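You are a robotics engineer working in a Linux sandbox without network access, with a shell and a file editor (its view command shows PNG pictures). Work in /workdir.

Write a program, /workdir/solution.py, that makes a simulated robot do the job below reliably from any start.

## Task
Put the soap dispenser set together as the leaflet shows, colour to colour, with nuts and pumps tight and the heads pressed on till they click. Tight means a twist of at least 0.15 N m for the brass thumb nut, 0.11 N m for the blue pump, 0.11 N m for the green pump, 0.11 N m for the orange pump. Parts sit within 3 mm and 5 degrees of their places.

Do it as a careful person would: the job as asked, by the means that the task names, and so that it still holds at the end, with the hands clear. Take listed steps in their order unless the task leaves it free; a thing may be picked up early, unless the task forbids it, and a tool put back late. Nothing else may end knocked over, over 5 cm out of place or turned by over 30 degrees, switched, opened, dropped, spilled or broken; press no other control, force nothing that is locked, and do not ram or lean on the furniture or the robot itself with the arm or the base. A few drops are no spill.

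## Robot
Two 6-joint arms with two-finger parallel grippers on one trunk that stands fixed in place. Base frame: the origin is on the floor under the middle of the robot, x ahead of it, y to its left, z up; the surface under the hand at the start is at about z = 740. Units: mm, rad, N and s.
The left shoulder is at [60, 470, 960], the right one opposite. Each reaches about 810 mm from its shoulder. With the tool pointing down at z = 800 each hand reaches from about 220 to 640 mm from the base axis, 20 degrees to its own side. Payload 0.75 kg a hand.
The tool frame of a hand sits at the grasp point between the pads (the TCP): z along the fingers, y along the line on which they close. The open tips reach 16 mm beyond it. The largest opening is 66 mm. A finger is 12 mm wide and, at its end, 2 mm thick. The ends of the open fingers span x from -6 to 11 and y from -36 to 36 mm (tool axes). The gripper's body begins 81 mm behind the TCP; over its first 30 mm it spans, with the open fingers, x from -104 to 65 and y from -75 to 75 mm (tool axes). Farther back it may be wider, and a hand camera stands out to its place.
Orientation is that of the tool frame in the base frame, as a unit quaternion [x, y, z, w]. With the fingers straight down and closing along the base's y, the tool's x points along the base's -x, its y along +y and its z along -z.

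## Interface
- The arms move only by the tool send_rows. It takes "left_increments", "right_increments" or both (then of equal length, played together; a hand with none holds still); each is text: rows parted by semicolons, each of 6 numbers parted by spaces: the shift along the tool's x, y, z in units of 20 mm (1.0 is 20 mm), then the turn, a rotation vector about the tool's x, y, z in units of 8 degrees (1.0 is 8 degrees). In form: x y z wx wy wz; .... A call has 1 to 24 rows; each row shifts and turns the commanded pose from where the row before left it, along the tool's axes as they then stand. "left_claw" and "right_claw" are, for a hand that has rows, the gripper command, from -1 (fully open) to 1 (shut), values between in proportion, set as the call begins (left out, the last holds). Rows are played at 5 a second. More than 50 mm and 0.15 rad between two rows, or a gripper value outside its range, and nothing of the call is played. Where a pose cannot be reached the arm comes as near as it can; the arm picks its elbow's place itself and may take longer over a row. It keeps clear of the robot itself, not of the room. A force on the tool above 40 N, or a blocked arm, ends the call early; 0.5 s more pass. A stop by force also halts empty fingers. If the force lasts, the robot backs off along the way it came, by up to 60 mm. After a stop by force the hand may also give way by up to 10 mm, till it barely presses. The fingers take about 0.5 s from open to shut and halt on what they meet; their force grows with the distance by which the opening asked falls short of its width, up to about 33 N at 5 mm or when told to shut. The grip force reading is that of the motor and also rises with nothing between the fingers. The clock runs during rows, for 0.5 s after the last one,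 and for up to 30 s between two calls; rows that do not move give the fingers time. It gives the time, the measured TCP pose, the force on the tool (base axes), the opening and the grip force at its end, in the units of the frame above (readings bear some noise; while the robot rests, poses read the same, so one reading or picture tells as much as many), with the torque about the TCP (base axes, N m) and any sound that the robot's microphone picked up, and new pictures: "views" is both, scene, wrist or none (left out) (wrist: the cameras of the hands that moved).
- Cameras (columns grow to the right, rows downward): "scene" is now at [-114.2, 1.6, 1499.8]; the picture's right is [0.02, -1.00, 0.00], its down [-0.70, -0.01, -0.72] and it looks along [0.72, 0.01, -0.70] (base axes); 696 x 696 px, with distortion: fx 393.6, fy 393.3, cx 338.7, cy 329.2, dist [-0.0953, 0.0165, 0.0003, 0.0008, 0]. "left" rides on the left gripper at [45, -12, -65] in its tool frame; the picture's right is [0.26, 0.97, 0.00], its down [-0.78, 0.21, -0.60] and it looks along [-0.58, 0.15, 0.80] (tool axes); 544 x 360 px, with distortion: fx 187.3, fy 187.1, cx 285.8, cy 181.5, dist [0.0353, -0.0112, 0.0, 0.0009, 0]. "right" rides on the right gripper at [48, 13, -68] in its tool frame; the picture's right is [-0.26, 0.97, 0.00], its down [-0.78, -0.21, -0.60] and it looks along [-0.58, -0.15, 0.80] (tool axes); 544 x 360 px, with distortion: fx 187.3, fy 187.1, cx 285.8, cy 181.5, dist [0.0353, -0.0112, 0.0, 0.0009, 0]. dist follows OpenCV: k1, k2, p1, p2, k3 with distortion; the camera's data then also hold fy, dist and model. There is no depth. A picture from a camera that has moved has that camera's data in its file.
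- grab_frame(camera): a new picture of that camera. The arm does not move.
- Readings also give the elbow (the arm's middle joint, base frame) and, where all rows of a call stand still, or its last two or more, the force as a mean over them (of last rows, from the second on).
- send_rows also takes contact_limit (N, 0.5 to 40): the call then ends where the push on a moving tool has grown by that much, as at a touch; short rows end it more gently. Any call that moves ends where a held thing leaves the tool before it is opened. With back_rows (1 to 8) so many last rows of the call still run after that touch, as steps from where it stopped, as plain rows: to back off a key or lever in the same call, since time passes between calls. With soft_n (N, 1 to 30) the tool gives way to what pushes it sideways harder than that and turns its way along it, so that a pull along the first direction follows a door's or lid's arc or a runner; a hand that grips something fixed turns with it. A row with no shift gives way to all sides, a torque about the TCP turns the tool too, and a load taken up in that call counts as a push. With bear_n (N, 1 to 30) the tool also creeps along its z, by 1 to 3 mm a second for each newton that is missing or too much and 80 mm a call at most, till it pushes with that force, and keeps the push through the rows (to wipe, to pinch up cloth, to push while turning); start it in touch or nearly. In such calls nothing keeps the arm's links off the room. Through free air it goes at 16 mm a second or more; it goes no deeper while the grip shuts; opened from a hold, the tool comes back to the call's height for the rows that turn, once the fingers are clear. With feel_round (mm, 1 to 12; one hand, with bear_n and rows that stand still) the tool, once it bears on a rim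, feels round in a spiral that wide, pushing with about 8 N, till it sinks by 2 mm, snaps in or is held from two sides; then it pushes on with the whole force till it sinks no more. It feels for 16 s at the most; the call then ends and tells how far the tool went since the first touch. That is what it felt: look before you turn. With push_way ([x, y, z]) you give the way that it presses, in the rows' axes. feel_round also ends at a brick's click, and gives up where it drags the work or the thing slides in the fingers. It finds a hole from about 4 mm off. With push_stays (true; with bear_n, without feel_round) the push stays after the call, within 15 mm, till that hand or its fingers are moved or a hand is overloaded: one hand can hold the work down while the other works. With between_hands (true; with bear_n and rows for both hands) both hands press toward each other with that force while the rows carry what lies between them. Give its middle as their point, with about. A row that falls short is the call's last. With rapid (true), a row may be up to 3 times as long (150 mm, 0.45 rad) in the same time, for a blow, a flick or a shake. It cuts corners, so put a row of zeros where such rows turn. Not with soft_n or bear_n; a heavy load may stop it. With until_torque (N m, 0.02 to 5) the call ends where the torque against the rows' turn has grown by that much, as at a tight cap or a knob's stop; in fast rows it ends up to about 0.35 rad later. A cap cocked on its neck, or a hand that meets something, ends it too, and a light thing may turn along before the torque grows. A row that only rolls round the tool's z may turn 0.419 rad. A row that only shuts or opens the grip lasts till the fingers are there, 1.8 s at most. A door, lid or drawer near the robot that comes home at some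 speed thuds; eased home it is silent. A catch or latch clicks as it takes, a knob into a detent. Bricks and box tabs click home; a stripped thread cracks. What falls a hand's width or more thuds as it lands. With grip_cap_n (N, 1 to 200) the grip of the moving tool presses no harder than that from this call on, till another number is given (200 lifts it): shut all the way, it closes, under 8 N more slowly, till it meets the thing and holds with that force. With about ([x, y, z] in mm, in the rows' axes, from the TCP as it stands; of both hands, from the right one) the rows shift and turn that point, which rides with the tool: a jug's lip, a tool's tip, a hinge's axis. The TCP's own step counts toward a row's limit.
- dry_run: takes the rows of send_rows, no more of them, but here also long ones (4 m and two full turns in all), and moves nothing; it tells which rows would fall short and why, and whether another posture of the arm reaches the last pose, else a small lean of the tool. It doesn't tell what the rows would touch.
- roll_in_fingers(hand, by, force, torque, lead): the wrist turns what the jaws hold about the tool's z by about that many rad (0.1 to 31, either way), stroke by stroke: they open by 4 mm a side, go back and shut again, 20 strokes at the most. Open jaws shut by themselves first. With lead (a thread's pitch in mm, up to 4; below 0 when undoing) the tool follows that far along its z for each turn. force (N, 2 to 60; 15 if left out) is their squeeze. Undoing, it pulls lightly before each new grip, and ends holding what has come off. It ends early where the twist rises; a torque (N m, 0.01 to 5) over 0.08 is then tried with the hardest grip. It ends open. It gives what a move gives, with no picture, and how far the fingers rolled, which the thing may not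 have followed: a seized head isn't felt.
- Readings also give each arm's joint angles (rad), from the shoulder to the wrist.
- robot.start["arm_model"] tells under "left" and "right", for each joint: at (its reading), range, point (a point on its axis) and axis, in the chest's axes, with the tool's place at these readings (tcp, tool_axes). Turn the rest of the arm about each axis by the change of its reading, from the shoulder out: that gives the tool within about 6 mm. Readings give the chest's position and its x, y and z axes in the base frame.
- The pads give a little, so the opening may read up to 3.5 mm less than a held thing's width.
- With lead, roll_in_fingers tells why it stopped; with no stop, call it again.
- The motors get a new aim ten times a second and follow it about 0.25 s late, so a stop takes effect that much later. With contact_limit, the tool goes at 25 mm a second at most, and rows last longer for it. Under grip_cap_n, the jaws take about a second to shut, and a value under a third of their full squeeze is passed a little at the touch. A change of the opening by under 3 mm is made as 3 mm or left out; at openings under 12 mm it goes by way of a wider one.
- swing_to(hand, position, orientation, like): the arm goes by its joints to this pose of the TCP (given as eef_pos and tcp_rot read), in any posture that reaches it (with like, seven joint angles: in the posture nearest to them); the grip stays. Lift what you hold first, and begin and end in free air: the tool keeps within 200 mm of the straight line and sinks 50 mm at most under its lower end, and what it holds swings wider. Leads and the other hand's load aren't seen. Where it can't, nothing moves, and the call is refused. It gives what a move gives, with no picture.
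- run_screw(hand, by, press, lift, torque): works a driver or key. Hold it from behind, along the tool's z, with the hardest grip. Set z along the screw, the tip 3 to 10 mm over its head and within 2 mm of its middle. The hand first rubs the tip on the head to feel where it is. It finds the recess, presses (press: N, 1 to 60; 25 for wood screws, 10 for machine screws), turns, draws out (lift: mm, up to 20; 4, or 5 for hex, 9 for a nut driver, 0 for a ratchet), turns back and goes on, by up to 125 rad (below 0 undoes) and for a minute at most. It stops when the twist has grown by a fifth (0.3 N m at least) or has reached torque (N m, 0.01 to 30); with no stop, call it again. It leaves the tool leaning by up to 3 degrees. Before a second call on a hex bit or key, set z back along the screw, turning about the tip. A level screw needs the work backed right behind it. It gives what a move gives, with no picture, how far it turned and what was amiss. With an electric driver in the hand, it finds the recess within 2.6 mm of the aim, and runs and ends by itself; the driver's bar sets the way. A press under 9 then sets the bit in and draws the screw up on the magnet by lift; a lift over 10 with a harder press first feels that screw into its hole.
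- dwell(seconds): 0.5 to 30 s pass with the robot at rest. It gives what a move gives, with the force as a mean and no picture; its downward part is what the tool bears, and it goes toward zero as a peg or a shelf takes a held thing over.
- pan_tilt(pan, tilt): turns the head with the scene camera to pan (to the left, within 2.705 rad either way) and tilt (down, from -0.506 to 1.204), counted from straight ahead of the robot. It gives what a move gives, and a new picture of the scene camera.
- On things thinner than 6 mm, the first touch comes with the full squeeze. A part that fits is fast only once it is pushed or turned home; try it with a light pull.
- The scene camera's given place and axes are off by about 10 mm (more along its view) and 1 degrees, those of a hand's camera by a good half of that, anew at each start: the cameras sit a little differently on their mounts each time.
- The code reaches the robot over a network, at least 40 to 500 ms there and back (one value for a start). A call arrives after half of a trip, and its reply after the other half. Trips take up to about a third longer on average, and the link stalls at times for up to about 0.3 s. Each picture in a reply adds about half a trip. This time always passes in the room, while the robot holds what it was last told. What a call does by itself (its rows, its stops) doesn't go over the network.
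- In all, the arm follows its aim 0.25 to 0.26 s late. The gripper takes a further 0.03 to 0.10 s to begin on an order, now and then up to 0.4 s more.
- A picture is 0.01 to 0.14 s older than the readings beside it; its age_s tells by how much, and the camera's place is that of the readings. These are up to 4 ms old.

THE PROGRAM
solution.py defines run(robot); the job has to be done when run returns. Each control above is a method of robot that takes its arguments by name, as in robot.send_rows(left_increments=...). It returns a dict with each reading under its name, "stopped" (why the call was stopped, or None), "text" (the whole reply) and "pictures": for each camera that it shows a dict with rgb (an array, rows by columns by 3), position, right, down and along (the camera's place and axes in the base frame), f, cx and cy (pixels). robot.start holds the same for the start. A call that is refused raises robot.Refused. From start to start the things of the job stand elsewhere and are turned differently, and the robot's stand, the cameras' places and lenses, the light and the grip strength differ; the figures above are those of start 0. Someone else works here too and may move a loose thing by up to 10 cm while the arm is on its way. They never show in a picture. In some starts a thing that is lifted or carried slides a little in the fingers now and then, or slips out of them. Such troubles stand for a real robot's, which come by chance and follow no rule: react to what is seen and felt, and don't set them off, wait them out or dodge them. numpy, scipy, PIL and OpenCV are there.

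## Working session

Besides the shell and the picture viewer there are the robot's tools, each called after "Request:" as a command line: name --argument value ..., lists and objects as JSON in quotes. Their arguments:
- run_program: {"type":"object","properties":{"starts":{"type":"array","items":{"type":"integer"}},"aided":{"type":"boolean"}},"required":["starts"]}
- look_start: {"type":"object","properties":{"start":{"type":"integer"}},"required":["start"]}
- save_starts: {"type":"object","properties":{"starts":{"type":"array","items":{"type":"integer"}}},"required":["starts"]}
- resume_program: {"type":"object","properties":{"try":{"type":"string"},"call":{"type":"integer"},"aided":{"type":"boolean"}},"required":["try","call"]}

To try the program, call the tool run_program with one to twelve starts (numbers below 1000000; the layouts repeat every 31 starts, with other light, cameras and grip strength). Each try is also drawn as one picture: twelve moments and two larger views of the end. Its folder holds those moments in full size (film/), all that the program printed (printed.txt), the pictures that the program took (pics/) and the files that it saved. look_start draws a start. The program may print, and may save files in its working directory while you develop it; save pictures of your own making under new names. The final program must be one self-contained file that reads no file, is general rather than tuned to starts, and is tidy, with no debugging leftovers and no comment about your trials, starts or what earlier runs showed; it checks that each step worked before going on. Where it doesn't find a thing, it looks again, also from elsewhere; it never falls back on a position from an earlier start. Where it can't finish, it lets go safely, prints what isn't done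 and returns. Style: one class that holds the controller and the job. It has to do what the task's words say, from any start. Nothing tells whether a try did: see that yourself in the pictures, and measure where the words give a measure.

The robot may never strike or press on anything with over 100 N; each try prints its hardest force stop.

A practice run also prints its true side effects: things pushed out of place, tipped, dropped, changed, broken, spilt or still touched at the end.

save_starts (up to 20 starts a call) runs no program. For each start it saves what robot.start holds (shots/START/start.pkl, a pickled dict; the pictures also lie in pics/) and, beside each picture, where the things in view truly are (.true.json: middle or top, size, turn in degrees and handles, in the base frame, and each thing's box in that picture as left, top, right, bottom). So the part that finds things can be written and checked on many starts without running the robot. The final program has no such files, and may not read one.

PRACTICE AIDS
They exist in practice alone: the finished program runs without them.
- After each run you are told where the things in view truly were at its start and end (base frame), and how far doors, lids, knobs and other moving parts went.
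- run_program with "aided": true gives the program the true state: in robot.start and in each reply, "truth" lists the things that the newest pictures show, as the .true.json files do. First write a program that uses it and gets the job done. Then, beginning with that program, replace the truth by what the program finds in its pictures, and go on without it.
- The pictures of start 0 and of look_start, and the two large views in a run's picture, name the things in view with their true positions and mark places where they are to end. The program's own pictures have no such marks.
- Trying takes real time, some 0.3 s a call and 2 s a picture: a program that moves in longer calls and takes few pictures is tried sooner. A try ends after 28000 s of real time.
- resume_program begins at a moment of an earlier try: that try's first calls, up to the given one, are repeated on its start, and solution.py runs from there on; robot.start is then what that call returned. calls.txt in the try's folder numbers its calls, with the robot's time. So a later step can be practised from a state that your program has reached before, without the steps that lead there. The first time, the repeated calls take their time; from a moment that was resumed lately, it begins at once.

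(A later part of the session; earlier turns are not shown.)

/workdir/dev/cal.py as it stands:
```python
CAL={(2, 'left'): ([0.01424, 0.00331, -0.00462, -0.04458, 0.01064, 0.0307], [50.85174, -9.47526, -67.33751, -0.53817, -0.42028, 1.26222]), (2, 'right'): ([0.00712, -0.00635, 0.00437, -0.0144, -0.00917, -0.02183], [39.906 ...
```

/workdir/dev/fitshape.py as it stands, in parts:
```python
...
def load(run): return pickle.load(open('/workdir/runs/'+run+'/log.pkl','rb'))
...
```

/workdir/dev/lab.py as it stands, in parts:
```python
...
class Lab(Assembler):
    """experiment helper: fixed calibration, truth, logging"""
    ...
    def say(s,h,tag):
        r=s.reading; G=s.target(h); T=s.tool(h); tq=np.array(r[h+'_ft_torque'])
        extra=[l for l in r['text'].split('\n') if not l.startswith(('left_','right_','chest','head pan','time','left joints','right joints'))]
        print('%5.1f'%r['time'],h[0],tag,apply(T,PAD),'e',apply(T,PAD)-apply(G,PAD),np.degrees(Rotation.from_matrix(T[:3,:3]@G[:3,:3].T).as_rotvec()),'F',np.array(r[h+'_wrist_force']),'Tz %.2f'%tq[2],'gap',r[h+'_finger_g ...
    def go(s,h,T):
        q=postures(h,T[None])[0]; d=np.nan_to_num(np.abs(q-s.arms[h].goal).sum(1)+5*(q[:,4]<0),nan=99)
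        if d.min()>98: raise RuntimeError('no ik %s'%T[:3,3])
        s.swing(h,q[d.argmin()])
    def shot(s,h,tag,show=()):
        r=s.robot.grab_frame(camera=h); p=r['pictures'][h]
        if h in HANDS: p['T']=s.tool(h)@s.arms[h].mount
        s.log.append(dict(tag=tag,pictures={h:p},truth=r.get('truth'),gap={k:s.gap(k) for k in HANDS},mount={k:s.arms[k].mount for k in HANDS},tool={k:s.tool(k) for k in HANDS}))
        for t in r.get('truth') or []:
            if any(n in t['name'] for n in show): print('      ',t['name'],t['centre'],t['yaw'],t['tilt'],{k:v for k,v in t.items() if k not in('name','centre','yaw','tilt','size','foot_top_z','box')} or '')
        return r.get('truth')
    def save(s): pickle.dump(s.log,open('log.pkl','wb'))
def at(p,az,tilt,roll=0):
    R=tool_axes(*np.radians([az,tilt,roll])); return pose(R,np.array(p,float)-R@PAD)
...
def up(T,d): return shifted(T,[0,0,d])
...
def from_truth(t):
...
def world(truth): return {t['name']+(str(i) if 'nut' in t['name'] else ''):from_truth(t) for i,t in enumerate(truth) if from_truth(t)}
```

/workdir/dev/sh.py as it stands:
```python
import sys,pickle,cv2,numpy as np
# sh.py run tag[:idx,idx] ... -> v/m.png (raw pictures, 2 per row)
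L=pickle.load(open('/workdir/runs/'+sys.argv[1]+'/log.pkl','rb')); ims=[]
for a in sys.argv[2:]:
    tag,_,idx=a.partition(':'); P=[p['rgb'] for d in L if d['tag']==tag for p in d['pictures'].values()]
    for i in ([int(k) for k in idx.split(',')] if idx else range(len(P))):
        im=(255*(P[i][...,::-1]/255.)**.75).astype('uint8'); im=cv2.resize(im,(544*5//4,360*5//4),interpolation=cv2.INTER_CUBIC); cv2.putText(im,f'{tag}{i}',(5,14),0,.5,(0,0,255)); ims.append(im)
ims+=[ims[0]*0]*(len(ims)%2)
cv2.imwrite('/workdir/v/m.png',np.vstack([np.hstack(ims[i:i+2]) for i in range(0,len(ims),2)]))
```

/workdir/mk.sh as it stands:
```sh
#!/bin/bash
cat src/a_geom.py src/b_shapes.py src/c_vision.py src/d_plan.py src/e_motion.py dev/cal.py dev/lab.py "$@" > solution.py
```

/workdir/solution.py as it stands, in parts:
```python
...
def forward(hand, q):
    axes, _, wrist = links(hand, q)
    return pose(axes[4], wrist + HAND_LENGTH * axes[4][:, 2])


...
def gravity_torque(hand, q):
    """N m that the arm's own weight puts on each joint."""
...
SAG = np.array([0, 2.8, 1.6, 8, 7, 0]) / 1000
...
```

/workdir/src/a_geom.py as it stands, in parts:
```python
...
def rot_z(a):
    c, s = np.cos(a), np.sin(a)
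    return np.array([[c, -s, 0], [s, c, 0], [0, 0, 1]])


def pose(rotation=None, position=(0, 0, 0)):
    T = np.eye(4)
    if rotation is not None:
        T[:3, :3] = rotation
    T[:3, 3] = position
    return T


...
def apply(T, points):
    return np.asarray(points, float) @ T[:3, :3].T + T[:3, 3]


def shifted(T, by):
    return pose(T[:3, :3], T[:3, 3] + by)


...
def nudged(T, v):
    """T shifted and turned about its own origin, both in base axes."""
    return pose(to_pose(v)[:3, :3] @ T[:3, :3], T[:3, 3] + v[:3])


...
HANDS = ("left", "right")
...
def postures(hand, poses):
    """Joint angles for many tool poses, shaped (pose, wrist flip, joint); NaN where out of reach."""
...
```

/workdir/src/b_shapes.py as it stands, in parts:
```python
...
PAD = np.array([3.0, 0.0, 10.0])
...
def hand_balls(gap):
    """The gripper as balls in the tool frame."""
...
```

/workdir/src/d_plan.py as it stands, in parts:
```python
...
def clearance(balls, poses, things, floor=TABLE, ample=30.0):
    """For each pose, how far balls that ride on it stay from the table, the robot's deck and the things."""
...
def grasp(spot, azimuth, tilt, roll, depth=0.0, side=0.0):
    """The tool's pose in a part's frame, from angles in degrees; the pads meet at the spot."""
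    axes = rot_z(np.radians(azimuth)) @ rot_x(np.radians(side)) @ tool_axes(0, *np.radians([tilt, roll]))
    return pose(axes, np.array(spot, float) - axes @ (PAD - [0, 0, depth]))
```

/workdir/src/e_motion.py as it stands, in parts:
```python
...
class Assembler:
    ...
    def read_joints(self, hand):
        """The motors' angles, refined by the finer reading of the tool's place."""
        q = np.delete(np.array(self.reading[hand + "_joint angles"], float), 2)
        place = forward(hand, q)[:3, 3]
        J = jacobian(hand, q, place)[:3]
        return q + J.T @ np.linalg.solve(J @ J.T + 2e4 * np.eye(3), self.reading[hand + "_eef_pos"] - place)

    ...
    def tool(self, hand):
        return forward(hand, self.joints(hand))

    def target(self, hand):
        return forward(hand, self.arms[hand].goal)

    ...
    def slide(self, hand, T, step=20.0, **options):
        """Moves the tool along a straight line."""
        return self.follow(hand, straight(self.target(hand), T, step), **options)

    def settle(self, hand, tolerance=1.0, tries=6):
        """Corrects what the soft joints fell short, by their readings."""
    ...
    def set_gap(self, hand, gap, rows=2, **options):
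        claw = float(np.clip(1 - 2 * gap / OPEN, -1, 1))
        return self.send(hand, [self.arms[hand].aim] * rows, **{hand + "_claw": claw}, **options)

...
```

```bash
cd /workdir && head -20 runs/023_start2/printed.txt; tail -2 runs/023_start2/calls.txt;  python3 dev/sh.py 023_start2 p5 p6:0,3,8
```

```text
-45.83131935449292
495.5 l shut [467.2  51.5 870.4] e [-0.3  1.   0.4] [0.1 0.3 0. ] F [-9.8 12.6  0.1] Tz -0.07 gap 29.8 8.9 
498.3 l   turn tool-z -0.03 [467.   51.2 869.3] e [-0.5  0.7 -0.7] [0.1 0.1 0.3] F [ 5.4 -4.  -0.1] Tz 0.06 gap 29.8 9.1 
501.0 l   turn tool-z -0.02 [467.9  51.1 868.9] e [ 0.4  0.6 -1.1] [0.2 0.1 0.3] F [-10.9   9.8   0.5] Tz 0.10 gap 29.8 9.3 
0 (array([469.,  49., 829.]), 35.0, 0, [([469.0, 50.0], -90.0)]) [([469.0, 49.0, 810.0], -95.0)]
510.3 l shut [467.4  50.7 868.5] e [-0.1  0.2  0.5] [ 0.2 -0.   0.2] F [-7.1  8.4  0.8] Tz 0.03 gap 29.8 9.2 
513.0 l   turn tool-z 0.05 [467.7  51.1 867.6] e [ 0.2  0.6 -0.4] [0.  0.1 0.2] F [ 10.5 -10.7   3.3] Tz -0.01 gap 29.8 9.4 
515.6 l   turn tool-z -0.02 [468.   51.  867.1] e [ 0.5  0.5 -0.9] [ 0.3 -0.   0.3] F [-11.5   9.8   1.8] Tz 0.08 gap 29.6 8.8 
1 (array([469.,  49., 828.]), -85.0, 0, [([469.0, 50.0], -90.0)]) [([469.0, 49.0, 810.0], -95.0)]
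523.7 l shut [467.6  50.9 867.1] e [0.1 0.4 0.1] [ 0.3 -0.1  0.4] F [-5.4  6.1  1. ] Tz 0.00 gap 29.8 8.7 
526.4 l   turn tool-z 0.02 [468.   51.2 866.1] e [ 0.5  0.7 -0.9] [0.1 0.1 0.4] F [ 11.6 -10.7   3.5] Tz 0.01 gap 29.8 8.0 
529.0 l   turn tool-z -0.02 [467.9  51.4 865.8] e [ 0.4  0.9 -1.2] [-0.1  0.1  0.4] F [-10.8  10.1   2.1] Tz 0.10 gap 29.6 8.6 
2 (array([469.,  49., 827.]), 156.0, 0, [([469.0, 50.0], -90.0)]) [([469.0, 49.0, 810.0], -95.0)]
537.3 l shut [467.9  50.6 866.2] e [0.4 0.1 0.2] [ 0.1 -0.1  0.3] F [-10.8  11.9   0.2] Tz -0.05 gap 29.4 7.6 
540.0 l   turn tool-z 0.03 [467.9  50.3 865.8] e [ 0.4 -0.2 -0.2] [ 0.  -0.1  0.4] F [ 11.4 -11.    2.6] Tz 0.01 gap 29.4 7.4 
542.7 l   turn tool-z -0.07 [467.9  50.6 865.1] e [ 0.4  0.1 -0.9] [0.1 0.3 0.5] F [-11.9  10.3   1.8] Tz 0.13 gap 29.3 8.0 
3 (array([468.,  50., 826.]), 41.0, 0, [([469.0, 50.0], -90.0)]) [([468.0, 50.0, 810.0], -95.0)]
550.6 l shut [467.8  52.1 865. ] e [ 1.3  0.6 -0. ] [ 0.2 -0.   0.3] F [-10.7  13.    0.9] Tz -0.04 gap 29.0 9.2 
553.2 l   turn tool-z -0.03 [467.7  51.2 864.5] e [ 1.2 -0.3 -0.5] [0.2 0.2 1. ] F [ 10.2 -11.3   3.1] Tz 0.07 gap 29.0 9.1 
555.9 l   turn tool-z -0.12 [467.1  52.4 862.2] e [ 0.6  0.9 -2.8] [0.1 0.6 1.3] F [-11.8   9.1   0.7] Tz 0.21 gap 29.9 9.5 
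343 614.0 s grab_frame
344 618.0 s send_rows
```

View /workdir/v/m.png

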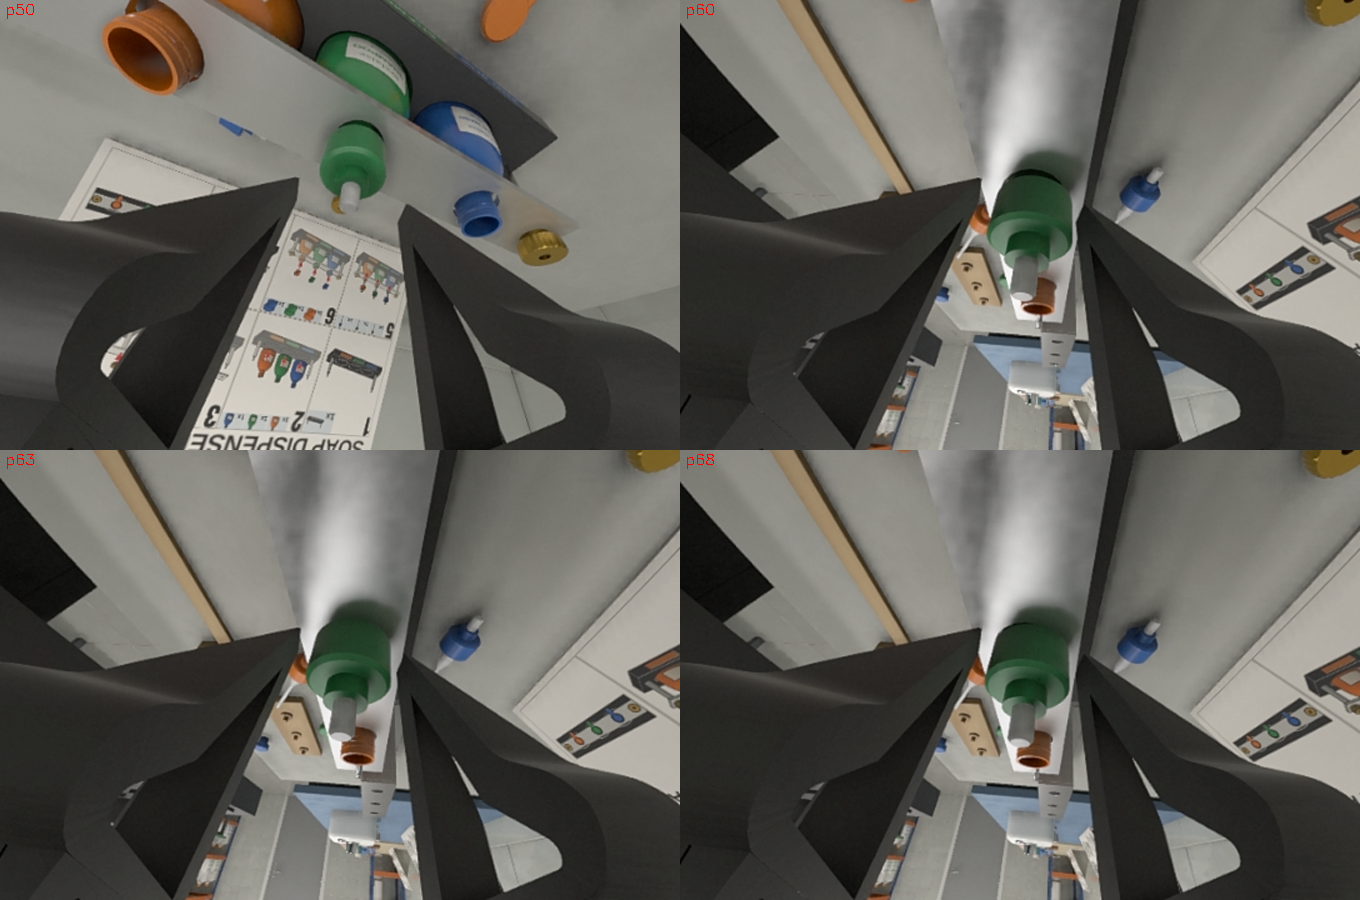

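```bash
cd /workdir
cat > dev/e17.py <<'E'
def where(x,h,name,zmin=700,tag='s'):
    t=x.shot(h,tag); n=[q for q in t if name==q['name'] and q['centre'][2]>zmin]; st=[(q['centre'],q['yaw'],q['tilt']) for q in t if 'stand' in q['name'] or q['name']=='green pump']
    if not n: return None
    n=n[0]; return from_truth(n).T[:3,3],n['yaw'],n['tilt'],st
def run(robot):
    x=Lab(robot,2); N='green pump head'; h=R
    try:
        x.slide(L,up(x.target(L),80)); x.go(L,at([330,400,1050],-10,0))
        Hd=pose(rot_z(np.radians(-87)),[407.4,-224.5,740]); g=grasp((0,0,17),200,40,0); G=Hd@g
        x.go(h,up(G,150)); x.set_gap(h,40); x.slide(h,G@pose(None,[0,0,-35])); x.shot(h,'h0'); x.slide(h,G,8); x.settle(h); x.say(h,'at'); x.set_gap(h,0,3,grip_cap_n=200); x.say(h,'shut'); print(where(x,h,N,tag='h1'))
        x.slide(h,up(G,200)); print(where(x,h,N,tag='h1'))
        B=np.array([469,49,894.]); W=pose(rot_z(np.pi),B+[0,0,5])@g
        x.go(h,up(W,30)); x.slide(h,W,8); x.settle(h,1); x.say(h,'over'); c=where(x,h,N,tag='h2'); print(c)
        W=shifted(W,np.r_[(B-c[0]+apply(x.tool(h),PAD)-apply(W,PAD))[:2],0])
        x.slide(h,W,4); x.settle(h,.7); print(where(x,h,N,tag='h2'))
        for k in range(1,7):
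            x.slide(h,up(W,-3*k),1.5); x.say(h,'down'); print(where(x,h,N,tag='h3'))
            if apply(x.tool(h),PAD)[2]>apply(x.target(h),PAD)[2]+4: break
    finally: x.save()
E
./mk.sh dev/e17.py
```

```text
(no output)
```

Request:
resume_program --try "023_start2" --call 344 --aided true

```text
start 2: the program crashed; ended at 629 s after 5 calls; force stops 1, the hardest at 40 N; side effects: ds holder is still touched; picture: runs/024_start2/film.png
truly, at the start (base frame, mm): neck bar middle [313.0, 50.0, 759.0], turned -90.0 degrees; blue dispenser bottle middle [396.0, 351.0, 800.0], turned 3.0 degrees; green dispenser bottle middle [271.0, 261.0, 800.0], turned -144.0 degrees; orange dispenser bottle middle [270.0, 388.0, 800.0], turned 152.0 degrees; brass thumb nut middle [453.0, 451.0, 748.0], turned -121.0 degrees; brass thumb nut middle [612.0, 96.0, 748.0], turned 17.0 degrees; blue pump middle [545.0, -73.0, 754.0], turned -104.0 degrees; blue pump head middle [264.0, -304.0, 751.0], turned -155.0 degrees; green pump middle [229.0, -151.0, 746.0], turned 72.0 degrees; green pump head middle [408.0, -236.0, 751.0], turned 3.0 degrees; orange pump middle [378.0, -113.0, 755.0], turned -130.0 degrees; orange pump head middle [386.0, 111.0, 751.0], turned -102.0 degrees; pump holder middle [488.0, -270.0, 794.0], turned -90.0 degrees; peg board middle [348.0, -260.0, 752.0], turned -90.0 degrees; dispenser stand middle [468.0, 50.0, 803.0], turned -90.0 degrees; bar rest middle [313.0, 50.0, 748.0], turned -90.0 degrees
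truly, at the end (base frame, mm): neck bar middle [468.0, 49.0, 850.0], turned -90.0 degrees; blue dispenser bottle middle [469.0, 134.0, 810.0], turned -90.0 degrees; green dispenser bottle middle [469.0, 49.0, 810.0], turned -89.0 degrees; orange dispenser bottle middle [469.0, -35.0, 810.0], turned 90.0 degrees; brass thumb nut middle [469.0, 193.0, 862.0], turned 169.0 degrees; brass thumb nut middle [612.0, 96.0, 748.0], turned 17.0 degrees; blue pump middle [545.0, -73.0, 754.0], turned -104.0 degrees; blue pump head middle [264.0, -304.0, 751.0], turned -155.0 degrees; green pump middle [469.0, 49.0, 826.0], turned -25.0 degrees; green pump head middle [408.0, -236.0, 751.0], turned 3.0 degrees; orange pump middle [378.0, -113.0, 755.0], turned -130.0 degrees; orange pump head middle [386.0, 111.0, 751.0], turned -102.0 degrees; pump holder middle [500.0, -265.0, 794.0], turned -90.0 degrees; peg board middle [348.0, -260.0, 752.0], turned -90.0 degrees; dispenser stand middle [469.0, 50.0, 803.0], turned -90.0 degrees; bar rest middle [315.0, 50.0, 748.0], turned -90.0 degrees
Traceback (most recent call last):
  File "solution.py", line 803, in run
    x.go(h,up(G,150)); x.set_gap(h,40); x.slide(h,G@pose(None,[0,0,-35])); x.shot(h,'h0'); x.slide(h,G,8); x.settle(h); x.say(h,'at'); x.set_gap(h,0,3,grip_cap_n=200); x.say(h,'shut'); print(where(x,h,N,tag='h1'))
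                                        ~~~~~~~^^^^^^^^^^^^^^^^^^^^^^^^^^
  File "solution.py", line 704, in slide
    return self.follow(hand, straight(self.target(hand), T, step), **options)
           ~~~~~~~~~~~^^^^^^^^^^^^^^^^^^^^^^^^^^^^^^^^^^^^^^^^^^^^^^^^^^^^^^^
  File "solution.py", line 700, in follow
    return self.play(hand, path, **options)
           ~~~~~~~~~^^^^^^^^^^^^^^^^^^^^^^^
  File "solution.py", line 682, in play
    return self.send(hand, aims, **options)
           ~~~~~~~~~^^^^^^^^^^^^^^^^^^^^^^^
  File "solution.py", line 668, in send
    raise Setback(f"the {hand} arm stopped: {reply['stopped'] or 'out of reach'}")
<run_path>.Setback: the right arm stopped: stopped in row 7 (right hand): the force on the tool passed its limit at 40 N (the readings are from after the stop); the commanded pose is now the measured one
```

```bash
cd /workdir && python3 - <<'E'
s=open('dev/e17.py').read()
s=s.replace("g=grasp((0,0,17),200,40,0); G=Hd@g","""Wd=world(x.shot('scene','w')); Wd.pop(N); print(list(Wd))
        par=[(a,t,r) for a in (140,160,180,200,220,-40,-20,0,20,40) for t in range(0,55,5) for r in (0,180)]; gs=np.array([grasp((0,0,17),*p) for p in par]); Gl=pose(rot_z(np.pi),[469,49,894.])
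        ok=np.isfinite(postures(h,Hd@gs)).all(2).any(1)&np.isfinite(postures(h,up(Gl,30)@gs)).all(2).any(1); cl=clearance(hand_balls(40),Hd@gs,Wd.values(),floor=730); i=np.argmax(cl-99*~ok); print(par[i],cl[i]); g=gs[i]; G=Hd@g""")
s=s.replace("x.go(h,up(G,150)); x.set_gap(h,40); x.slide(h,G@pose(None,[0,0,-35]))","x.go(h,up(G,170)); x.set_gap(h,40); x.slide(h,up(G,35))")
open('dev/e17.py','w').write(s)
E
./mk.sh dev/e17.py
```

```text
(no output)
```

Request:
resume_program --try "023_start2" --call 344 --aided true

```text
start 2: the program crashed; ended at 631 s after 8 calls; force stops 1, the hardest at 40 N; side effects: ds holder is still touched; picture: runs/025_start2/film.png
truly, at the start (base frame, mm): neck bar middle [313.0, 50.0, 759.0], turned -90.0 degrees; blue dispenser bottle middle [396.0, 351.0, 800.0], turned 3.0 degrees; green dispenser bottle middle [271.0, 261.0, 800.0], turned -144.0 degrees; orange dispenser bottle middle [270.0, 388.0, 800.0], turned 152.0 degrees; brass thumb nut middle [453.0, 451.0, 748.0], turned -121.0 degrees; brass thumb nut middle [612.0, 96.0, 748.0], turned 17.0 degrees; blue pump middle [545.0, -73.0, 754.0], turned -104.0 degrees; blue pump head middle [264.0, -304.0, 751.0], turned -155.0 degrees; green pump middle [229.0, -151.0, 746.0], turned 72.0 degrees; green pump head middle [408.0, -236.0, 751.0], turned 3.0 degrees; orange pump middle [378.0, -113.0, 755.0], turned -130.0 degrees; orange pump head middle [386.0, 111.0, 751.0], turned -102.0 degrees; pump holder middle [488.0, -270.0, 794.0], turned -90.0 degrees; peg board middle [348.0, -260.0, 752.0], turned -90.0 degrees; dispenser stand middle [468.0, 50.0, 803.0], turned -90.0 degrees; bar rest middle [313.0, 50.0, 748.0], turned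 -90.0 degrees
truly, at the end (base frame, mm): neck bar middle [468.0, 49.0, 850.0], turned -90.0 degrees; blue dispenser bottle middle [469.0, 134.0, 810.0], turned -90.0 degrees; green dispenser bottle middle [469.0, 49.0, 810.0], turned -89.0 degrees; orange dispenser bottle middle [469.0, -35.0, 810.0], turned 90.0 degrees; brass thumb nut middle [469.0, 193.0, 862.0], turned 169.0 degrees; brass thumb nut middle [612.0, 96.0, 748.0], turned 17.0 degrees; blue pump middle [545.0, -73.0, 754.0], turned -104.0 degrees; blue pump head middle [264.0, -304.0, 751.0], turned -155.0 degrees; green pump middle [469.0, 49.0, 826.0], turned -25.0 degrees; green pump head middle [408.0, -236.0, 751.0], turned 3.0 degrees; orange pump middle [378.0, -113.0, 755.0], turned -130.0 degrees; orange pump head middle [386.0, 111.0, 751.0], turned -102.0 degrees; pump holder middle [502.0, -263.0, 794.0], turned -87.0 degrees; peg board middle [348.0, -260.0, 752.0], turned -90.0 degrees; dispenser stand middle [469.0, 50.0, 803.0], turned -90.0 degrees; bar rest middle [315.0, 50.0, 748.0], turned -90.0 degrees
['neck bar', 'blue dispenser bottle', 'green dispenser bottle', 'orange dispenser bottle', 'brass thumb nut4', 'brass thumb nut5', 'blue pump', 'blue pump head', 'green pump', 'orange pump', 'orange pump head', 'peg board', 'pump holder']
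(180, 50, 180) -1.811648759976194
Traceback (most recent call last):
  File "solution.py", line 805, in run
    x.go(h,up(G,170)); x.set_gap(h,40); x.slide(h,up(G,35)); x.shot(h,'h0'); x.slide(h,G,8); x.settle(h); x.say(h,'at'); x.set_gap(h,0,3,grip_cap_n=200); x.say(h,'shut'); print(where(x,h,N,tag='h1'))
                                                                             ~~~~~~~^^^^^^^
  File "solution.py", line 704, in slide
    return self.follow(hand, straight(self.target(hand), T, step), **options)
           ~~~~~~~~~~~^^^^^^^^^^^^^^^^^^^^^^^^^^^^^^^^^^^^^^^^^^^^^^^^^^^^^^^
  File "solution.py", line 700, in follow
    return self.play(hand, path, **options)
           ~~~~~~~~~^^^^^^^^^^^^^^^^^^^^^^^
  File "solution.py", line 682, in play
    return self.send(hand, aims, **options)
           ~~~~~~~~~^^^^^^^^^^^^^^^^^^^^^^^
  File "solution.py", line 668, in send
    raise Setback(f"the {hand} arm stopped: {reply['stopped'] or 'out of reach'}")
<run_path>.Setback: the right arm stopped: stopped in row 4 (right hand): the force on the tool passed its limit at 40 N (the readings are from after the stop); the commanded pose is now the measured one
```

```bash
cd /workdir && sed -i "s/N='green pump head'/N='blue pump head'/; s/Hd=pose(rot_z(np.radians(-87)),\[407.4,-224.5,740\]); Wd=world(x.shot('scene','w')); Wd.pop(N); print(list(Wd))/Wd=world(x.shot('scene','w')); Wd.pop(N,None); Hd=from_truth(dict(name=N,centre=[264,-304,751.5],yaw=-155,tilt=0)).T/; s/g=gs\[i\]; G=Hd@g/g=gs[i]; G=Hd@g; assert cl[i]>4/" dev/e17.py && ./mk.sh dev/e17.py && sed -n 8,12p dev/e17.py
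```

```text
        x.slide(L,up(x.target(L),80)); x.go(L,at([330,400,1050],-10,0))
        Wd=world(x.shot('scene','w')); Wd.pop(N,None); Hd=from_truth(dict(name=N,centre=[264,-304,751.5],yaw=-155,tilt=0)).T
        par=[(a,t,r) for a in (140,160,180,200,220,-40,-20,0,20,40) for t in range(0,55,5) for r in (0,180)]; gs=np.array([grasp((0,0,17),*p) for p in par]); Gl=pose(rot_z(np.pi),[469,49,894.])
        ok=np.isfinite(postures(h,Hd@gs)).all(2).any(1)&np.isfinite(postures(h,up(Gl,30)@gs)).all(2).any(1); cl=clearance(hand_balls(40),Hd@gs,Wd.values(),floor=730); i=np.argmax(cl-99*~ok); print(par[i],cl[i]); g=gs[i]; G=Hd@g; assert cl[i]>4
        x.go(h,up(G,170)); x.set_gap(h,40); x.slide(h,up(G,35)); x.shot(h,'h0'); x.slide(h,G,8); x.settle(h); x.say(h,'at'); x.set_gap(h,0,3,grip_cap_n=200); x.say(h,'shut'); print(where(x,h,N,tag='h1'))
```

Request:
resume_program --try "023_start2" --call 344 --aided true

```text
start 2: the program ran to its end; ended at 656 s after 28 calls; force stops 0; side effects: ds blue head is still touched; picture: runs/026_start2/film.png
truly, at the start (base frame, mm): neck bar middle [313.0, 50.0, 759.0], turned -90.0 degrees; blue dispenser bottle middle [396.0, 351.0, 800.0], turned 3.0 degrees; green dispenser bottle middle [271.0, 261.0, 800.0], turned -144.0 degrees; orange dispenser bottle middle [270.0, 388.0, 800.0], turned 152.0 degrees; brass thumb nut middle [453.0, 451.0, 748.0], turned -121.0 degrees; brass thumb nut middle [612.0, 96.0, 748.0], turned 17.0 degrees; blue pump middle [545.0, -73.0, 754.0], turned -104.0 degrees; blue pump head middle [264.0, -304.0, 751.0], turned -155.0 degrees; green pump middle [229.0, -151.0, 746.0], turned 72.0 degrees; green pump head middle [408.0, -236.0, 751.0], turned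 3.0 degrees; orange pump middle [378.0, -113.0, 755.0], turned -130.0 degrees; orange pump head middle [386.0, 111.0, 751.0], turned -102.0 degrees; pump holder middle [488.0, -270.0, 794.0], turned -90.0 degrees; peg board middle [348.0, -260.0, 752.0], turned -90.0 degrees; dispenser stand middle [468.0, 50.0, 803.0], turned -90.0 degrees; bar rest middle [313.0, 50.0, 748.0], turned -90.0 degrees
truly, at the end (base frame, mm): neck bar middle [468.0, 49.0, 850.0], turned -90.0 degrees; blue dispenser bottle middle [469.0, 134.0, 810.0], turned -90.0 degrees; green dispenser bottle middle [469.0, 49.0, 810.0], turned -89.0 degrees; orange dispenser bottle middle [469.0, -35.0, 810.0], turned 90.0 degrees; brass thumb nut middle [469.0, 193.0, 862.0], turned 169.0 degrees; brass thumb nut middle [612.0, 96.0, 748.0], turned 17.0 degrees; blue pump middle [545.0, -73.0, 754.0], turned -104.0 degrees; blue pump head middle [457.0, 47.0, 911.0], turned -77.0 degrees; green pump middle [469.0, 49.0, 826.0], turned -25.0 degrees; green pump head middle [408.0, -236.0, 751.0], turned 3.0 degrees; orange pump middle [378.0, -113.0, 755.0], turned -130.0 degrees; orange pump head middle [386.0, 111.0, 751.0], turned -102.0 degrees; dispenser stand middle [469.0, 50.0, 803.0], turned -90.0 degrees; bar rest middle [315.0, 50.0, 748.0], turned -90.0 degrees; leaflet middle [757.0, 50.0, 873.0], turned -90.0 degrees; pump holder middle [488.0, -270.0, 794.0], turned -90.0 degrees
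(220, 25, 0) 15.37153830548199
637.4 r at [ 268.9 -313.9  757. ] e [ 0.1  0.5 -0. ] [ 0.2  0.  -0. ] F [ 0.6  1.4 -2.2] Tz -0.07 gap 39.8 0.1 
639.1 r shut [ 268.8 -314.9  757. ] e [-0.1 -0.4  0. ] [ 0.  0. -0.] F [ 1.3 -1.5  0.6] Tz 0.15 gap 24.4 33.9 
(array([ 268.1, -313.1,  740.5]), -142.0, 0, [([469.0, 49.0, 826.0], -25.0, 0), ([469.0, 50.0, 803.0], -90.0, 0)])
(array([ 267.2, -313.9,  941.5]), -141.0, 0, [([469.0, 49.0, 826.0], -25.0, 0)])
651.6 r over [468.7  49.  915.3] e [-0.3 -0.  -0.7] [-0.   0.1  0. ] F [5.4 7.8 0.8] Tz -0.03 gap 24.4 32.8 
(array([469.2,  48.6, 897.5]), -77.0, 0, [([469.0, 49.0, 826.0], -25.0, 0), ([469.0, 50.0, 803.0], -90.0, 0)])
(array([468.2,  48.6, 899.5]), -77.0, 0, [([469.0, 49.0, 826.0], -25.0, 0), ([469.0, 50.0, 803.0], -90.0, 0)])
655.2 r down [468.8  49.7 917.6] e [0.4 0.3 4.6] [ 0.1 -0.2 -0.1] F [ 4.3  6.4 -0.5] Tz -0.01 gap 24.4 33.5 
(array([468.2,  49.6, 899.5]), -77.0, 0, [([469.0, 49.0, 826.0], -25.0, 0), ([469.0, 50.0, 803.0], -90.0, 0)])
```

```bash
cd /workdir
cat > dev/e18.py <<'E'
class Rec(Assembler):
    def send(s,hand,aims,**o):
        a=s.arms[hand]; r=super().send(hand,aims,**o); s.log.append((hand,'send',np.array(aims),a.goal.copy(),s.read_joints(hand),np.array(r[hand+'_wrist_force']),np.array(r[hand+'_ft_torque']))); return r
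    def swing(s,hand,q):
        super().swing(hand,q); a=s.arms[hand]; s.log.append((hand,'swing',a.aim[None],a.goal.copy(),s.read_joints(hand),None,None))
def run(robot):
    x=Rec(robot); x.log=[]; rng=np.random.default_rng(1)
    try:
        for h in HANDS:
            sg=1 if h=='left' else -1
            for p,az,t,roll in (((470,90*sg,1000),-40*sg,25,0),((470,60*sg,990),-20*sg,70,180),((330,400*sg,950),-10*sg,0,0),((250,520*sg,930),0,20,180)):
                T=at(p,az,t,roll); q=postures(h,T[None])[0]; d=np.nan_to_num(np.abs(q-x.arms[h].goal).sum(1)+5*(q[:,4]<0),nan=99)
                if d.min()>98: print('skip',h,p); continue
                x.swing(h,q[d.argmin()])
                for k in range(22):
                    sc=rng.choice([2,5,12])
                    x.slide(h,nudged(T,np.r_[rng.normal(0,sc,3),rng.normal(0,sc/400,3)]),rng.choice([3,8,20]))
                    if k%7==3: x.send(h,[x.arms[h].aim]*10)
    finally: pickle.dump(x.log,open('log.pkl','wb'))
E
./mk.sh dev/e18.py
```

```text
(no output)
```

Request:
run_program --starts '[2,3,5]' --aided true

```text
start 2: the program ran to its end; ended at 354 s after 208 calls; force stops 0; side effects: none; picture: runs/027_start2/film.png
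truly, at the start (base frame, mm): neck bar middle [313.0, 50.0, 759.0], turned -90.0 degrees; blue dispenser bottle middle [396.0, 351.0, 800.0], turned 3.0 degrees; green dispenser bottle middle [271.0, 261.0, 800.0], turned -144.0 degrees; orange dispenser bottle middle [270.0, 388.0, 800.0], turned 152.0 degrees; brass thumb nut middle [453.0, 451.0, 748.0], turned -121.0 degrees; brass thumb nut middle [612.0, 96.0, 748.0], turned 17.0 degrees; blue pump middle [545.0, -73.0, 754.0], turned -104.0 degrees; blue pump head middle [264.0, -304.0, 751.0], turned -155.0 degrees; green pump middle [229.0, -151.0, 746.0], turned 72.0 degrees; green pump head middle [408.0, -236.0, 751.0], turned 3.0 degrees; orange pump middle [378.0, -113.0, 755.0], turned -130.0 degrees; orange pump head middle [386.0, 111.0, 751.0], turned -102.0 degrees; pump holder middle [488.0, -270.0, 794.0], turned -90.0 degrees; peg board middle [348.0, -260.0, 752.0], turned -90.0 degrees; dispenser stand middle [468.0, 50.0, 803.0], turned -90.0 degrees; bar rest middle [313.0, 50.0, 748.0], turned -90.0 degrees
truly, at the end (base frame, mm): neck bar middle [313.0, 50.0, 759.0], turned -90.0 degrees; blue dispenser bottle middle [396.0, 351.0, 800.0], turned 3.0 degrees; green dispenser bottle middle [271.0, 261.0, 800.0], turned -144.0 degrees; orange dispenser bottle middle [270.0, 388.0, 800.0], turned 152.0 degrees; brass thumb nut middle [453.0, 451.0, 748.0], turned -121.0 degrees; brass thumb nut middle [612.0, 96.0, 748.0], turned 17.0 degrees; blue pump middle [545.0, -73.0, 754.0], turned -104.0 degrees; blue pump head middle [264.0, -304.0, 751.0], turned -155.0 degrees; green pump middle [229.0, -151.0, 746.0], turned 72.0 degrees; green pump head middle [408.0, -236.0, 751.0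], turned 3.0 degrees; orange pump middle [378.0, -113.0, 755.0], turned -130.0 degrees; orange pump head middle [386.0, 111.0, 751.0], turned -102.0 degrees; peg board middle [348.0, -260.0, 752.0], turned -90.0 degrees; pump holder middle [488.0, -270.0, 794.0], turned -90.0 degrees

start 3: the program ran to its end; ended at 297 s after 208 calls; force stops 0; side effects: none; picture: runs/027_start3/film.png
truly, at the start (base frame, mm): neck bar middle [359.0, -2.0, 759.0], turned -85.0 degrees; blue dispenser bottle middle [385.0, 362.0, 800.0], turned 165.0 degrees; green dispenser bottle middle [291.0, 230.0, 800.0], turned -59.0 degrees; orange dispenser bottle middle [440.0, 453.0, 800.0], turned 100.0 degrees; brass thumb nut middle [561.0, 63.0, 748.0], turned -33.0 degrees; brass thumb nut middle [682.0, 298.0, 748.0], turned -1.0 degrees; blue pump middle [467.0, -445.0, 754.0], turned 159.0 degrees; blue pump head middle [312.0, -312.0, 751.0], turned 105.0 degrees; green pump middle [244.0, -137.0, 754.0], turned -105.0 degrees; green pump head middle [581.0, -299.0, 751.0], turned 99.0 degrees; orange pump middle [448.0, -371.0, 758.0], turned 114.0 degrees; orange pump head middle [358.0, -211.0, 751.0], turned 98.0 degrees; bar rest middle [359.0, -2.0, 748.0], turned -85.0 degrees; dispenser stand middle [468.0, 0.0, 803.0], turned -90.0 degrees; peg board middle [347.0, -324.0, 752.0], turned -88.0 degrees; pump holder middle [490.0, -335.0, 794.0], turned -86.0 degrees
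truly, at the end (base frame, mm): neck bar middle [359.0, -2.0, 759.0], turned -85.0 degrees; blue dispenser bottle middle [385.0, 362.0, 800.0], turned 165.0 degrees; green dispenser bottle middle [291.0, 230.0, 800.0], turned -59.0 degrees; orange dispenser bottle middle [440.0, 453.0, 800.0], turned 100.0 degrees; brass thumb nut middle [561.0, 63.0, 748.0], turned -33.0 degrees; brass thumb nut middle [682.0, 298.0, 748.0], turned -1.0 degrees; blue pump middle [467.0, -445.0, 754.0], turned 159.0 degrees; blue pump head middle [312.0, -312.0, 751.0], turned 105.0 degrees; green pump middle [244.0, -137.0, 754.0], turned -105.0 degrees; green pump head middle [581.0, -299.0, 751.0], turned 99.0 degrees; orange pump middle [448.0, -371.0, 758.0], turned 114.0 degrees; orange pump head middle [358.0, -211.0, 751.0], turned 98.0 degrees; peg board middle [347.0, -324.0, 752.0], turned -88.0 degrees; pump holder middle [490.0, -335.0, 794.0], turned -86.0 degrees

start 5: the program ran to its end; ended at 358 s after 208 calls; force stops 0; side effects: none; picture: runs/027_start5/film.png
truly, at the start (base frame, mm): neck bar middle [302.0, 144.0, 759.0], turned -76.0 degrees; blue dispenser bottle middle [430.0, 312.0, 800.0], turned 101.0 degrees; green dispenser bottle middle [545.0, 374.0, 800.0], turned 24.0 degrees; orange dispenser bottle middle [317.0, 514.0, 800.0], turned 99.0 degrees; brass thumb nut middle [264.0, 363.0, 748.0], turned 23.0 degrees; brass thumb nut middle [583.0, 161.0, 748.0], turned 94.0 degrees; blue pump middle [590.0, -279.0, 754.0], turned -127.0 degrees; blue pump head middle [393.0, -432.0, 751.0], turned 64.0 degrees; green pump middle [547.0, -63.0, 754.0], turned -102.0 degrees; green pump head middle [275.0,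 -195.0, 751.0], turned -87.0 degrees; orange pump middle [415.0, -189.0, 757.0], turned 178.0 degrees; orange pump head middle [255.0, -310.0, 751.0], turned -101.0 degrees; bar rest middle [302.0, 144.0, 748.0], turned -76.0 degrees; dispenser stand middle [468.0, 50.0, 803.0], turned -90.0 degrees; peg board middle [348.0, -260.0, 752.0], turned -90.0 degrees; pump holder middle [482.0, -301.0, 794.0], turned -92.0 degrees
truly, at the end (base frame, mm): neck bar middle [302.0, 144.0, 759.0], turned -76.0 degrees; blue dispenser bottle middle [430.0, 312.0, 800.0], turned 101.0 degrees; green dispenser bottle middle [545.0, 374.0, 800.0], turned 24.0 degrees; orange dispenser bottle middle [317.0, 514.0, 800.0], turned 99.0 degrees; brass thumb nut middle [264.0, 363.0, 748.0], turned 23.0 degrees; brass thumb nut middle [583.0, 161.0, 748.0], turned 94.0 degrees; blue pump middle [590.0, -279.0, 754.0], turned -127.0 degrees; blue pump head middle [393.0, -432.0, 751.0], turned 64.0 degrees; green pump middle [547.0, -63.0, 754.0], turned -102.0 degrees; green pump head middle [275.0, -195.0, 751.0], turned -87.0 degrees; orange pump middle [415.0, -189.0, 757.0], turned 178.0 degrees; orange pump head middle [255.0, -310.0, 751.0], turned -101.0 degrees; peg board middle [348.0, -260.0, 752.0], turned -90.0 degrees; pump holder middle [482.0, -301.0, 794.0], turned -92.0 degrees; bar rest middle [302.0, 144.0, 748.0], turned -76.0 degrees
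```

```bash
cd /workdir && ./mk.sh && cat > dev/t2.py <<'E'
exec(open('/workdir/solution.py').read())
for st in (2,3,5):
  LG=pickle.load(open(f'/workdir/runs/027_start{st}/log.pkl','rb'))
  for h in HANDS:
    E=[e for e in LG if e[0]==h]; segs=[]; 
    for i,e in enumerate(E):
        if e[1]=='swing': segs.append([e])
        else: segs[-1].append(e)
    print(st,h)
    for S in segs:
        out=[]
        for j in range(6):
            d=np.array([(e[2][-1][j]-e[4][j])*1000 for e in S[1:]]); mv=np.array([(b[4][j]-a[4][j])*1000 for a,b in zip(S,S[1:])])
            p,n=d[mv>3],d[mv<-3]; g=gravity_torque(h,S[0][4])[j]
            if len(p)>1 and len(n)>1: out.append('g%4.1f b%5.1f f%4.1f s%3.1f'%(g,(p.mean()+n.mean())/2+SAG[j]*1000*g,(p.mean()-n.mean())/2,np.r_[p-p.mean(),n-n.mean()].std()))
            else: out.append(' '*23)
        er=np.array([forward(h,e[4])[:3,3]-forward(h,e[3])[:3,3] for e in S[1:]])
        still=[np.abs(b[4]-a[4]).max()*1000 for a,b in zip(S,S[1:]) if len(b[2])==10 and np.allclose(b[2][0],b[2][-1])]
        print('  ',' | '.join(out),'rms',np.sqrt((er**2).mean(0)),np.array(still))
E
python3 dev/t2.py
```

```text
2 left
   g 0.0 b -0.8 f 2.3 s2.3 | g 7.1 b -3.5 f15.2 s2.2 | g 3.9 b  1.7 f 8.0 s3.4 | g 0.0 b  1.2 f 3.0 s2.9 | g 0.4 b -1.6 f 4.1 s3.9 | g-0.0 b -0.4 f 3.6 s3.0 rms [0.8 0.9 2.2] [2.4 3.5 1.8]
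   g 0.0 b -1.0 f 2.9 s1.7 | g 6.4 b -0.5 f13.5 s1.9 | g 3.4 b -5.2 f 7.8 s2.4 | g 0.3 b  3.5 f 2.9 s4.9 | g-0.3 b -1.7 f 3.8 s4.0 | g 0.0 b -5.6 f 2.3 s5.8 rms [1.  0.8 1.9] [4.9 4.  1.8]
   g 0.0 b  0.1 f 3.6 s2.7 | g 3.2 b -1.4 f 8.3 s1.8 | g 3.4 b -1.3 f 6.9 s2.8 | g 0.0 b -0.7 f 3.3 s1.9 | g 0.1 b -0.6 f 4.1 s3.2 | g 0.0 b  2.4 f 3.0 s3.9 rms [1.  0.8 1.5] [2.1 5.6 1.6]
   g 0.0 b -3.3 f 4.2 s4.0 | g 0.2 b -3.7 f 4.1 s3.6 | g 3.4 b -1.7 f 7.4 s1.9 | g-0.1 b  2.2 f 4.6 s3.9 | g 0.1 b  0.3 f 3.7 s2.9 | g 0.0 b -3.2 f 2.9 s6.9 rms [0.6 0.8 2.3] [1.3 2.3 3. ]
2 right
   g 0.0 b -1.5 f 2.2 s1.7 | g 7.2 b -0.3 f13.9 s3.1 | g 3.9 b -1.6 f10.4 s4.3 | g 0.0 b  1.1 f 3.1 s3.8 | g 0.4 b -0.6 f 6.1 s3.1 | g-0.0 b -0.7 f 2.2 s3.3 rms [1.1 0.6 1.6] [0.9 6.9 3.6]
   g 0.0 b -1.2 f 2.0 s1.5 | g 6.4 b -0.9 f13.3 s2.2 | g 3.4 b -2.6 f 9.2 s3.2 | g 0.3 b  0.1 f 3.1 s6.3 | g-0.3 b -3.1 f 3.1 s2.8 | g 0.0 b  0.2 f 3.5 s5.9 rms [0.9 0.8 1.5] [2.5 3.  2.4]
   g 0.0 b -0.2 f 3.3 s2.6 | g 3.2 b -2.0 f 8.3 s2.1 | g 3.4 b -2.3 f 8.2 s2.8 | g 0.0 b  0.2 f 3.1 s1.9 | g 0.1 b  0.6 f 2.9 s3.2 | g-0.0 b  0.9 f 3.0 s3.4 rms [0.8 0.6 1.9] [3.8 3.7 2.3]
   g 0.0 b -0.9 f 3.0 s5.5 | g 0.2 b -2.9 f 2.2 s4.5 | g 3.4 b -3.2 f 9.5 s3.1 | g-0.1 b  1.0 f 2.9 s4.7 | g 0.1 b  0.3 f 5.6 s3.3 | g 0.0 b  0.2 f 2.0 s7.9 rms [0.8 0.7 3. ] [2.8 2.1 5.1]
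3 left
   g 0.0 b  0.1 f 2.4 s1.9 | g 7.1 b -1.4 f13.5 s3.7 | g 3.9 b  0.8 f 7.2 s6.2 | g 0.0 b  0.6 f 4.5 s3.3 | g 0.4 b -1.9 f 3.1 s4.3 | g-0.0 b  1.2 f 3.4 s3.8 rms [1.1 0.7 1.3] [1.7 1.2 2.1]
   g 0.0 b  0.4 f 2.3 s2.4 | g 6.4 b  0.5 f13.3 s2.4 | g 3.4 b -5.6 f 9.1 s2.9 | g 0.3 b  5.6 f 1.1 s6.3 | g-0.3 b -1.1 f 3.2 s3.4 | g-0.0 b -5.4 f 0.8 s6.7 rms [1.2 1.2 1.8] [4.9 1.5 2.2]
   g 0.0 b  0.4 f 1.8 s2.5 | g 3.2 b -0.9 f 8.6 s3.0 | g 3.4 b -2.0 f 7.9 s2.9 | g 0.0 b  0.3 f 2.8 s1.8 | g 0.1 b  0.0 f 2.2 s3.1 | g-0.0 b  2.5 f 1.7 s3.8 rms [1.1 0.7 1.8] [2.8 2.8 1.3]
   g 0.0 b -3.5 f 3.0 s9.1 | g 0.2 b -2.4 f 4.2 s2.9 | g 3.4 b -1.2 f 8.9 s2.8 | g-0.1 b  2.4 f 3.9 s5.0 | g 0.1 b -0.6 f 3.3 s4.6 | g 0.0 b -2.6 f 3.5 s11.3 rms [1.  1.3 2.4] [4.  2.4 2. ]
3 right
   g 0.0 b -1.2 f 2.1 s2.0 | g 7.1 b  0.3 f14.0 s3.0 | g 3.9 b -0.8 f12.2 s6.3 | g 0.0 b  1.4 f 4.3 s4.2 | g 0.4 b -0.2 f 4.2 s3.9 | g-0.0 b  0.3 f 3.9 s4.6 rms [1.2 0.8 1.7] [2.6 5.  6. ]
   g 0.0 b  0.3 f 1.9 s1.5 | g 6.4 b -0.8 f12.7 s2.7 | g 3.4 b -1.7 f 8.1 s5.0 | g 0.3 b  1.3 f 5.5 s8.9 | g-0.3 b -0.8 f 3.0 s3.5 | g 0.0 b -0.4 f 4.9 s9.0 rms [0.7 1.3 1.6] [2.2 2.2 1.7]
   g 0.0 b -0.7 f 1.4 s2.4 | g 3.2 b -1.2 f 9.0 s2.9 | g 3.4 b -3.1 f10.4 s3.3 | g 0.0 b  1.0 f 2.3 s2.1 | g 0.1 b -0.3 f 4.0 s4.1 | g-0.0 b  0.4 f 0.3 s3.9 rms [1.2 0.7 2. ] [2.  7.2 2.4]
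   g 0.0 b -1.0 f 4.5 s7.3 | g 0.2 b -3.5 f 4.5 s3.8 | g 3.4 b -3.4 f 9.6 s2.3 | g-0.1 b  1.0 f 4.8 s5.4 | g 0.1 b  2.5 f 3.5 s4.4 | g-0.0 b -0.2 f 4.8 s9.4 rms [0.9 0.8 2.8] [2.5 1.6 4. ]
5 left
   g 0.0 b -0.5 f 1.6 s1.5 | g 7.1 b -2.6 f15.3 s2.0 | g 3.9 b  0.7 f 8.1 s3.8 | g 0.0 b -0.4 f 2.5 s2.2 | g 0.4 b -1.2 f 3.7 s2.9 | g 0.0 b  1.6 f 2.2 s3.6 rms [0.6 0.7 1.8] [2.2 6.  1.9]
   g 0.0 b -1.4 f 2.3 s1.5 | g 6.4 b -1.5 f13.7 s1.6 | g 3.4 b -4.1 f 8.0 s2.5 | g 0.3 b  2.7 f 2.0 s8.7 | g-0.3 b -2.1 f 3.8 s2.3 | g 0.0 b -4.5 f 0.6 s7.8 rms [0.8 0.9 2.1] [3.1 2.  1.6]
   g 0.0 b  0.3 f 1.3 s1.8 | g 3.2 b -1.4 f 9.0 s1.9 | g 3.4 b -0.8 f 7.4 s2.5 | g 0.0 b -1.4 f 3.0 s2.4 | g 0.1 b -1.1 f 3.5 s3.0 | g 0.0 b  1.8 f 1.2 s3.8 rms [0.6 0.5 1.6] [1.5 1.6 1.3]
   g 0.0 b  0.5 f 3.1 s3.9 | g 0.2 b -2.5 f 4.7 s3.0 | g 3.4 b -2.3 f 7.3 s1.5 | g-0.1 b  0.9 f 4.6 s3.3 | g 0.1 b -0.3 f 3.1 s1.8 | g 0.0 b  1.2 f 3.3 s6.0 rms [1.  0.5 2.3] [0.6 1.6 2.5]
5 right
   g 0.0 b -0.6 f 2.4 s1.7 | g 7.1 b -1.5 f14.6 s1.9 | g 3.9 b  0.6 f10.2 s2.9 | g 0.0 b  0.4 f 3.6 s3.6 | g 0.4 b -2.1 f 5.0 s3.8 | g-0.0 b  0.8 f 3.1 s3.4 rms [0.7 0.4 1.4] [2.2 7.1 4.7]
   g 0.0 b -0.2 f 2.4 s1.5 | g 6.4 b -1.0 f13.9 s1.2 | g 3.4 b -2.9 f 9.5 s2.2 | g 0.3 b  2.1 f 4.9 s5.5 | g-0.3 b -1.8 f 3.3 s3.3 | g 0.0 b -0.9 f 2.6 s5.0 rms [0.7 0.9 1.7] [2.4 1.8 6. ]
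   g 0.0 b  0.3 f 3.2 s2.5 | g 3.2 b -2.3 f 9.2 s2.1 | g 3.4 b -1.5 f 9.3 s2.3 | g 0.0 b  0.7 f 2.9 s2.7 | g 0.1 b -0.7 f 3.4 s2.7 | g-0.0 b  1.8 f 2.8 s3.8 rms [0.8 0.7 1.8] [6.7 3.5 2.6]
   g 0.0 b  0.3 f 3.1 s3.9 | g 0.2 b -1.1 f 4.8 s3.5 | g 3.4 b -4.3 f 8.9 s1.3 | g-0.1 b  0.5 f 3.3 s3.6 | g 0.1 b  0.9 f 4.3 s1.4 | g-0.0 b  1.7 f 2.3 s6.1 rms [1.  0.6 2.5] [2.5 3.9 2.8]
```

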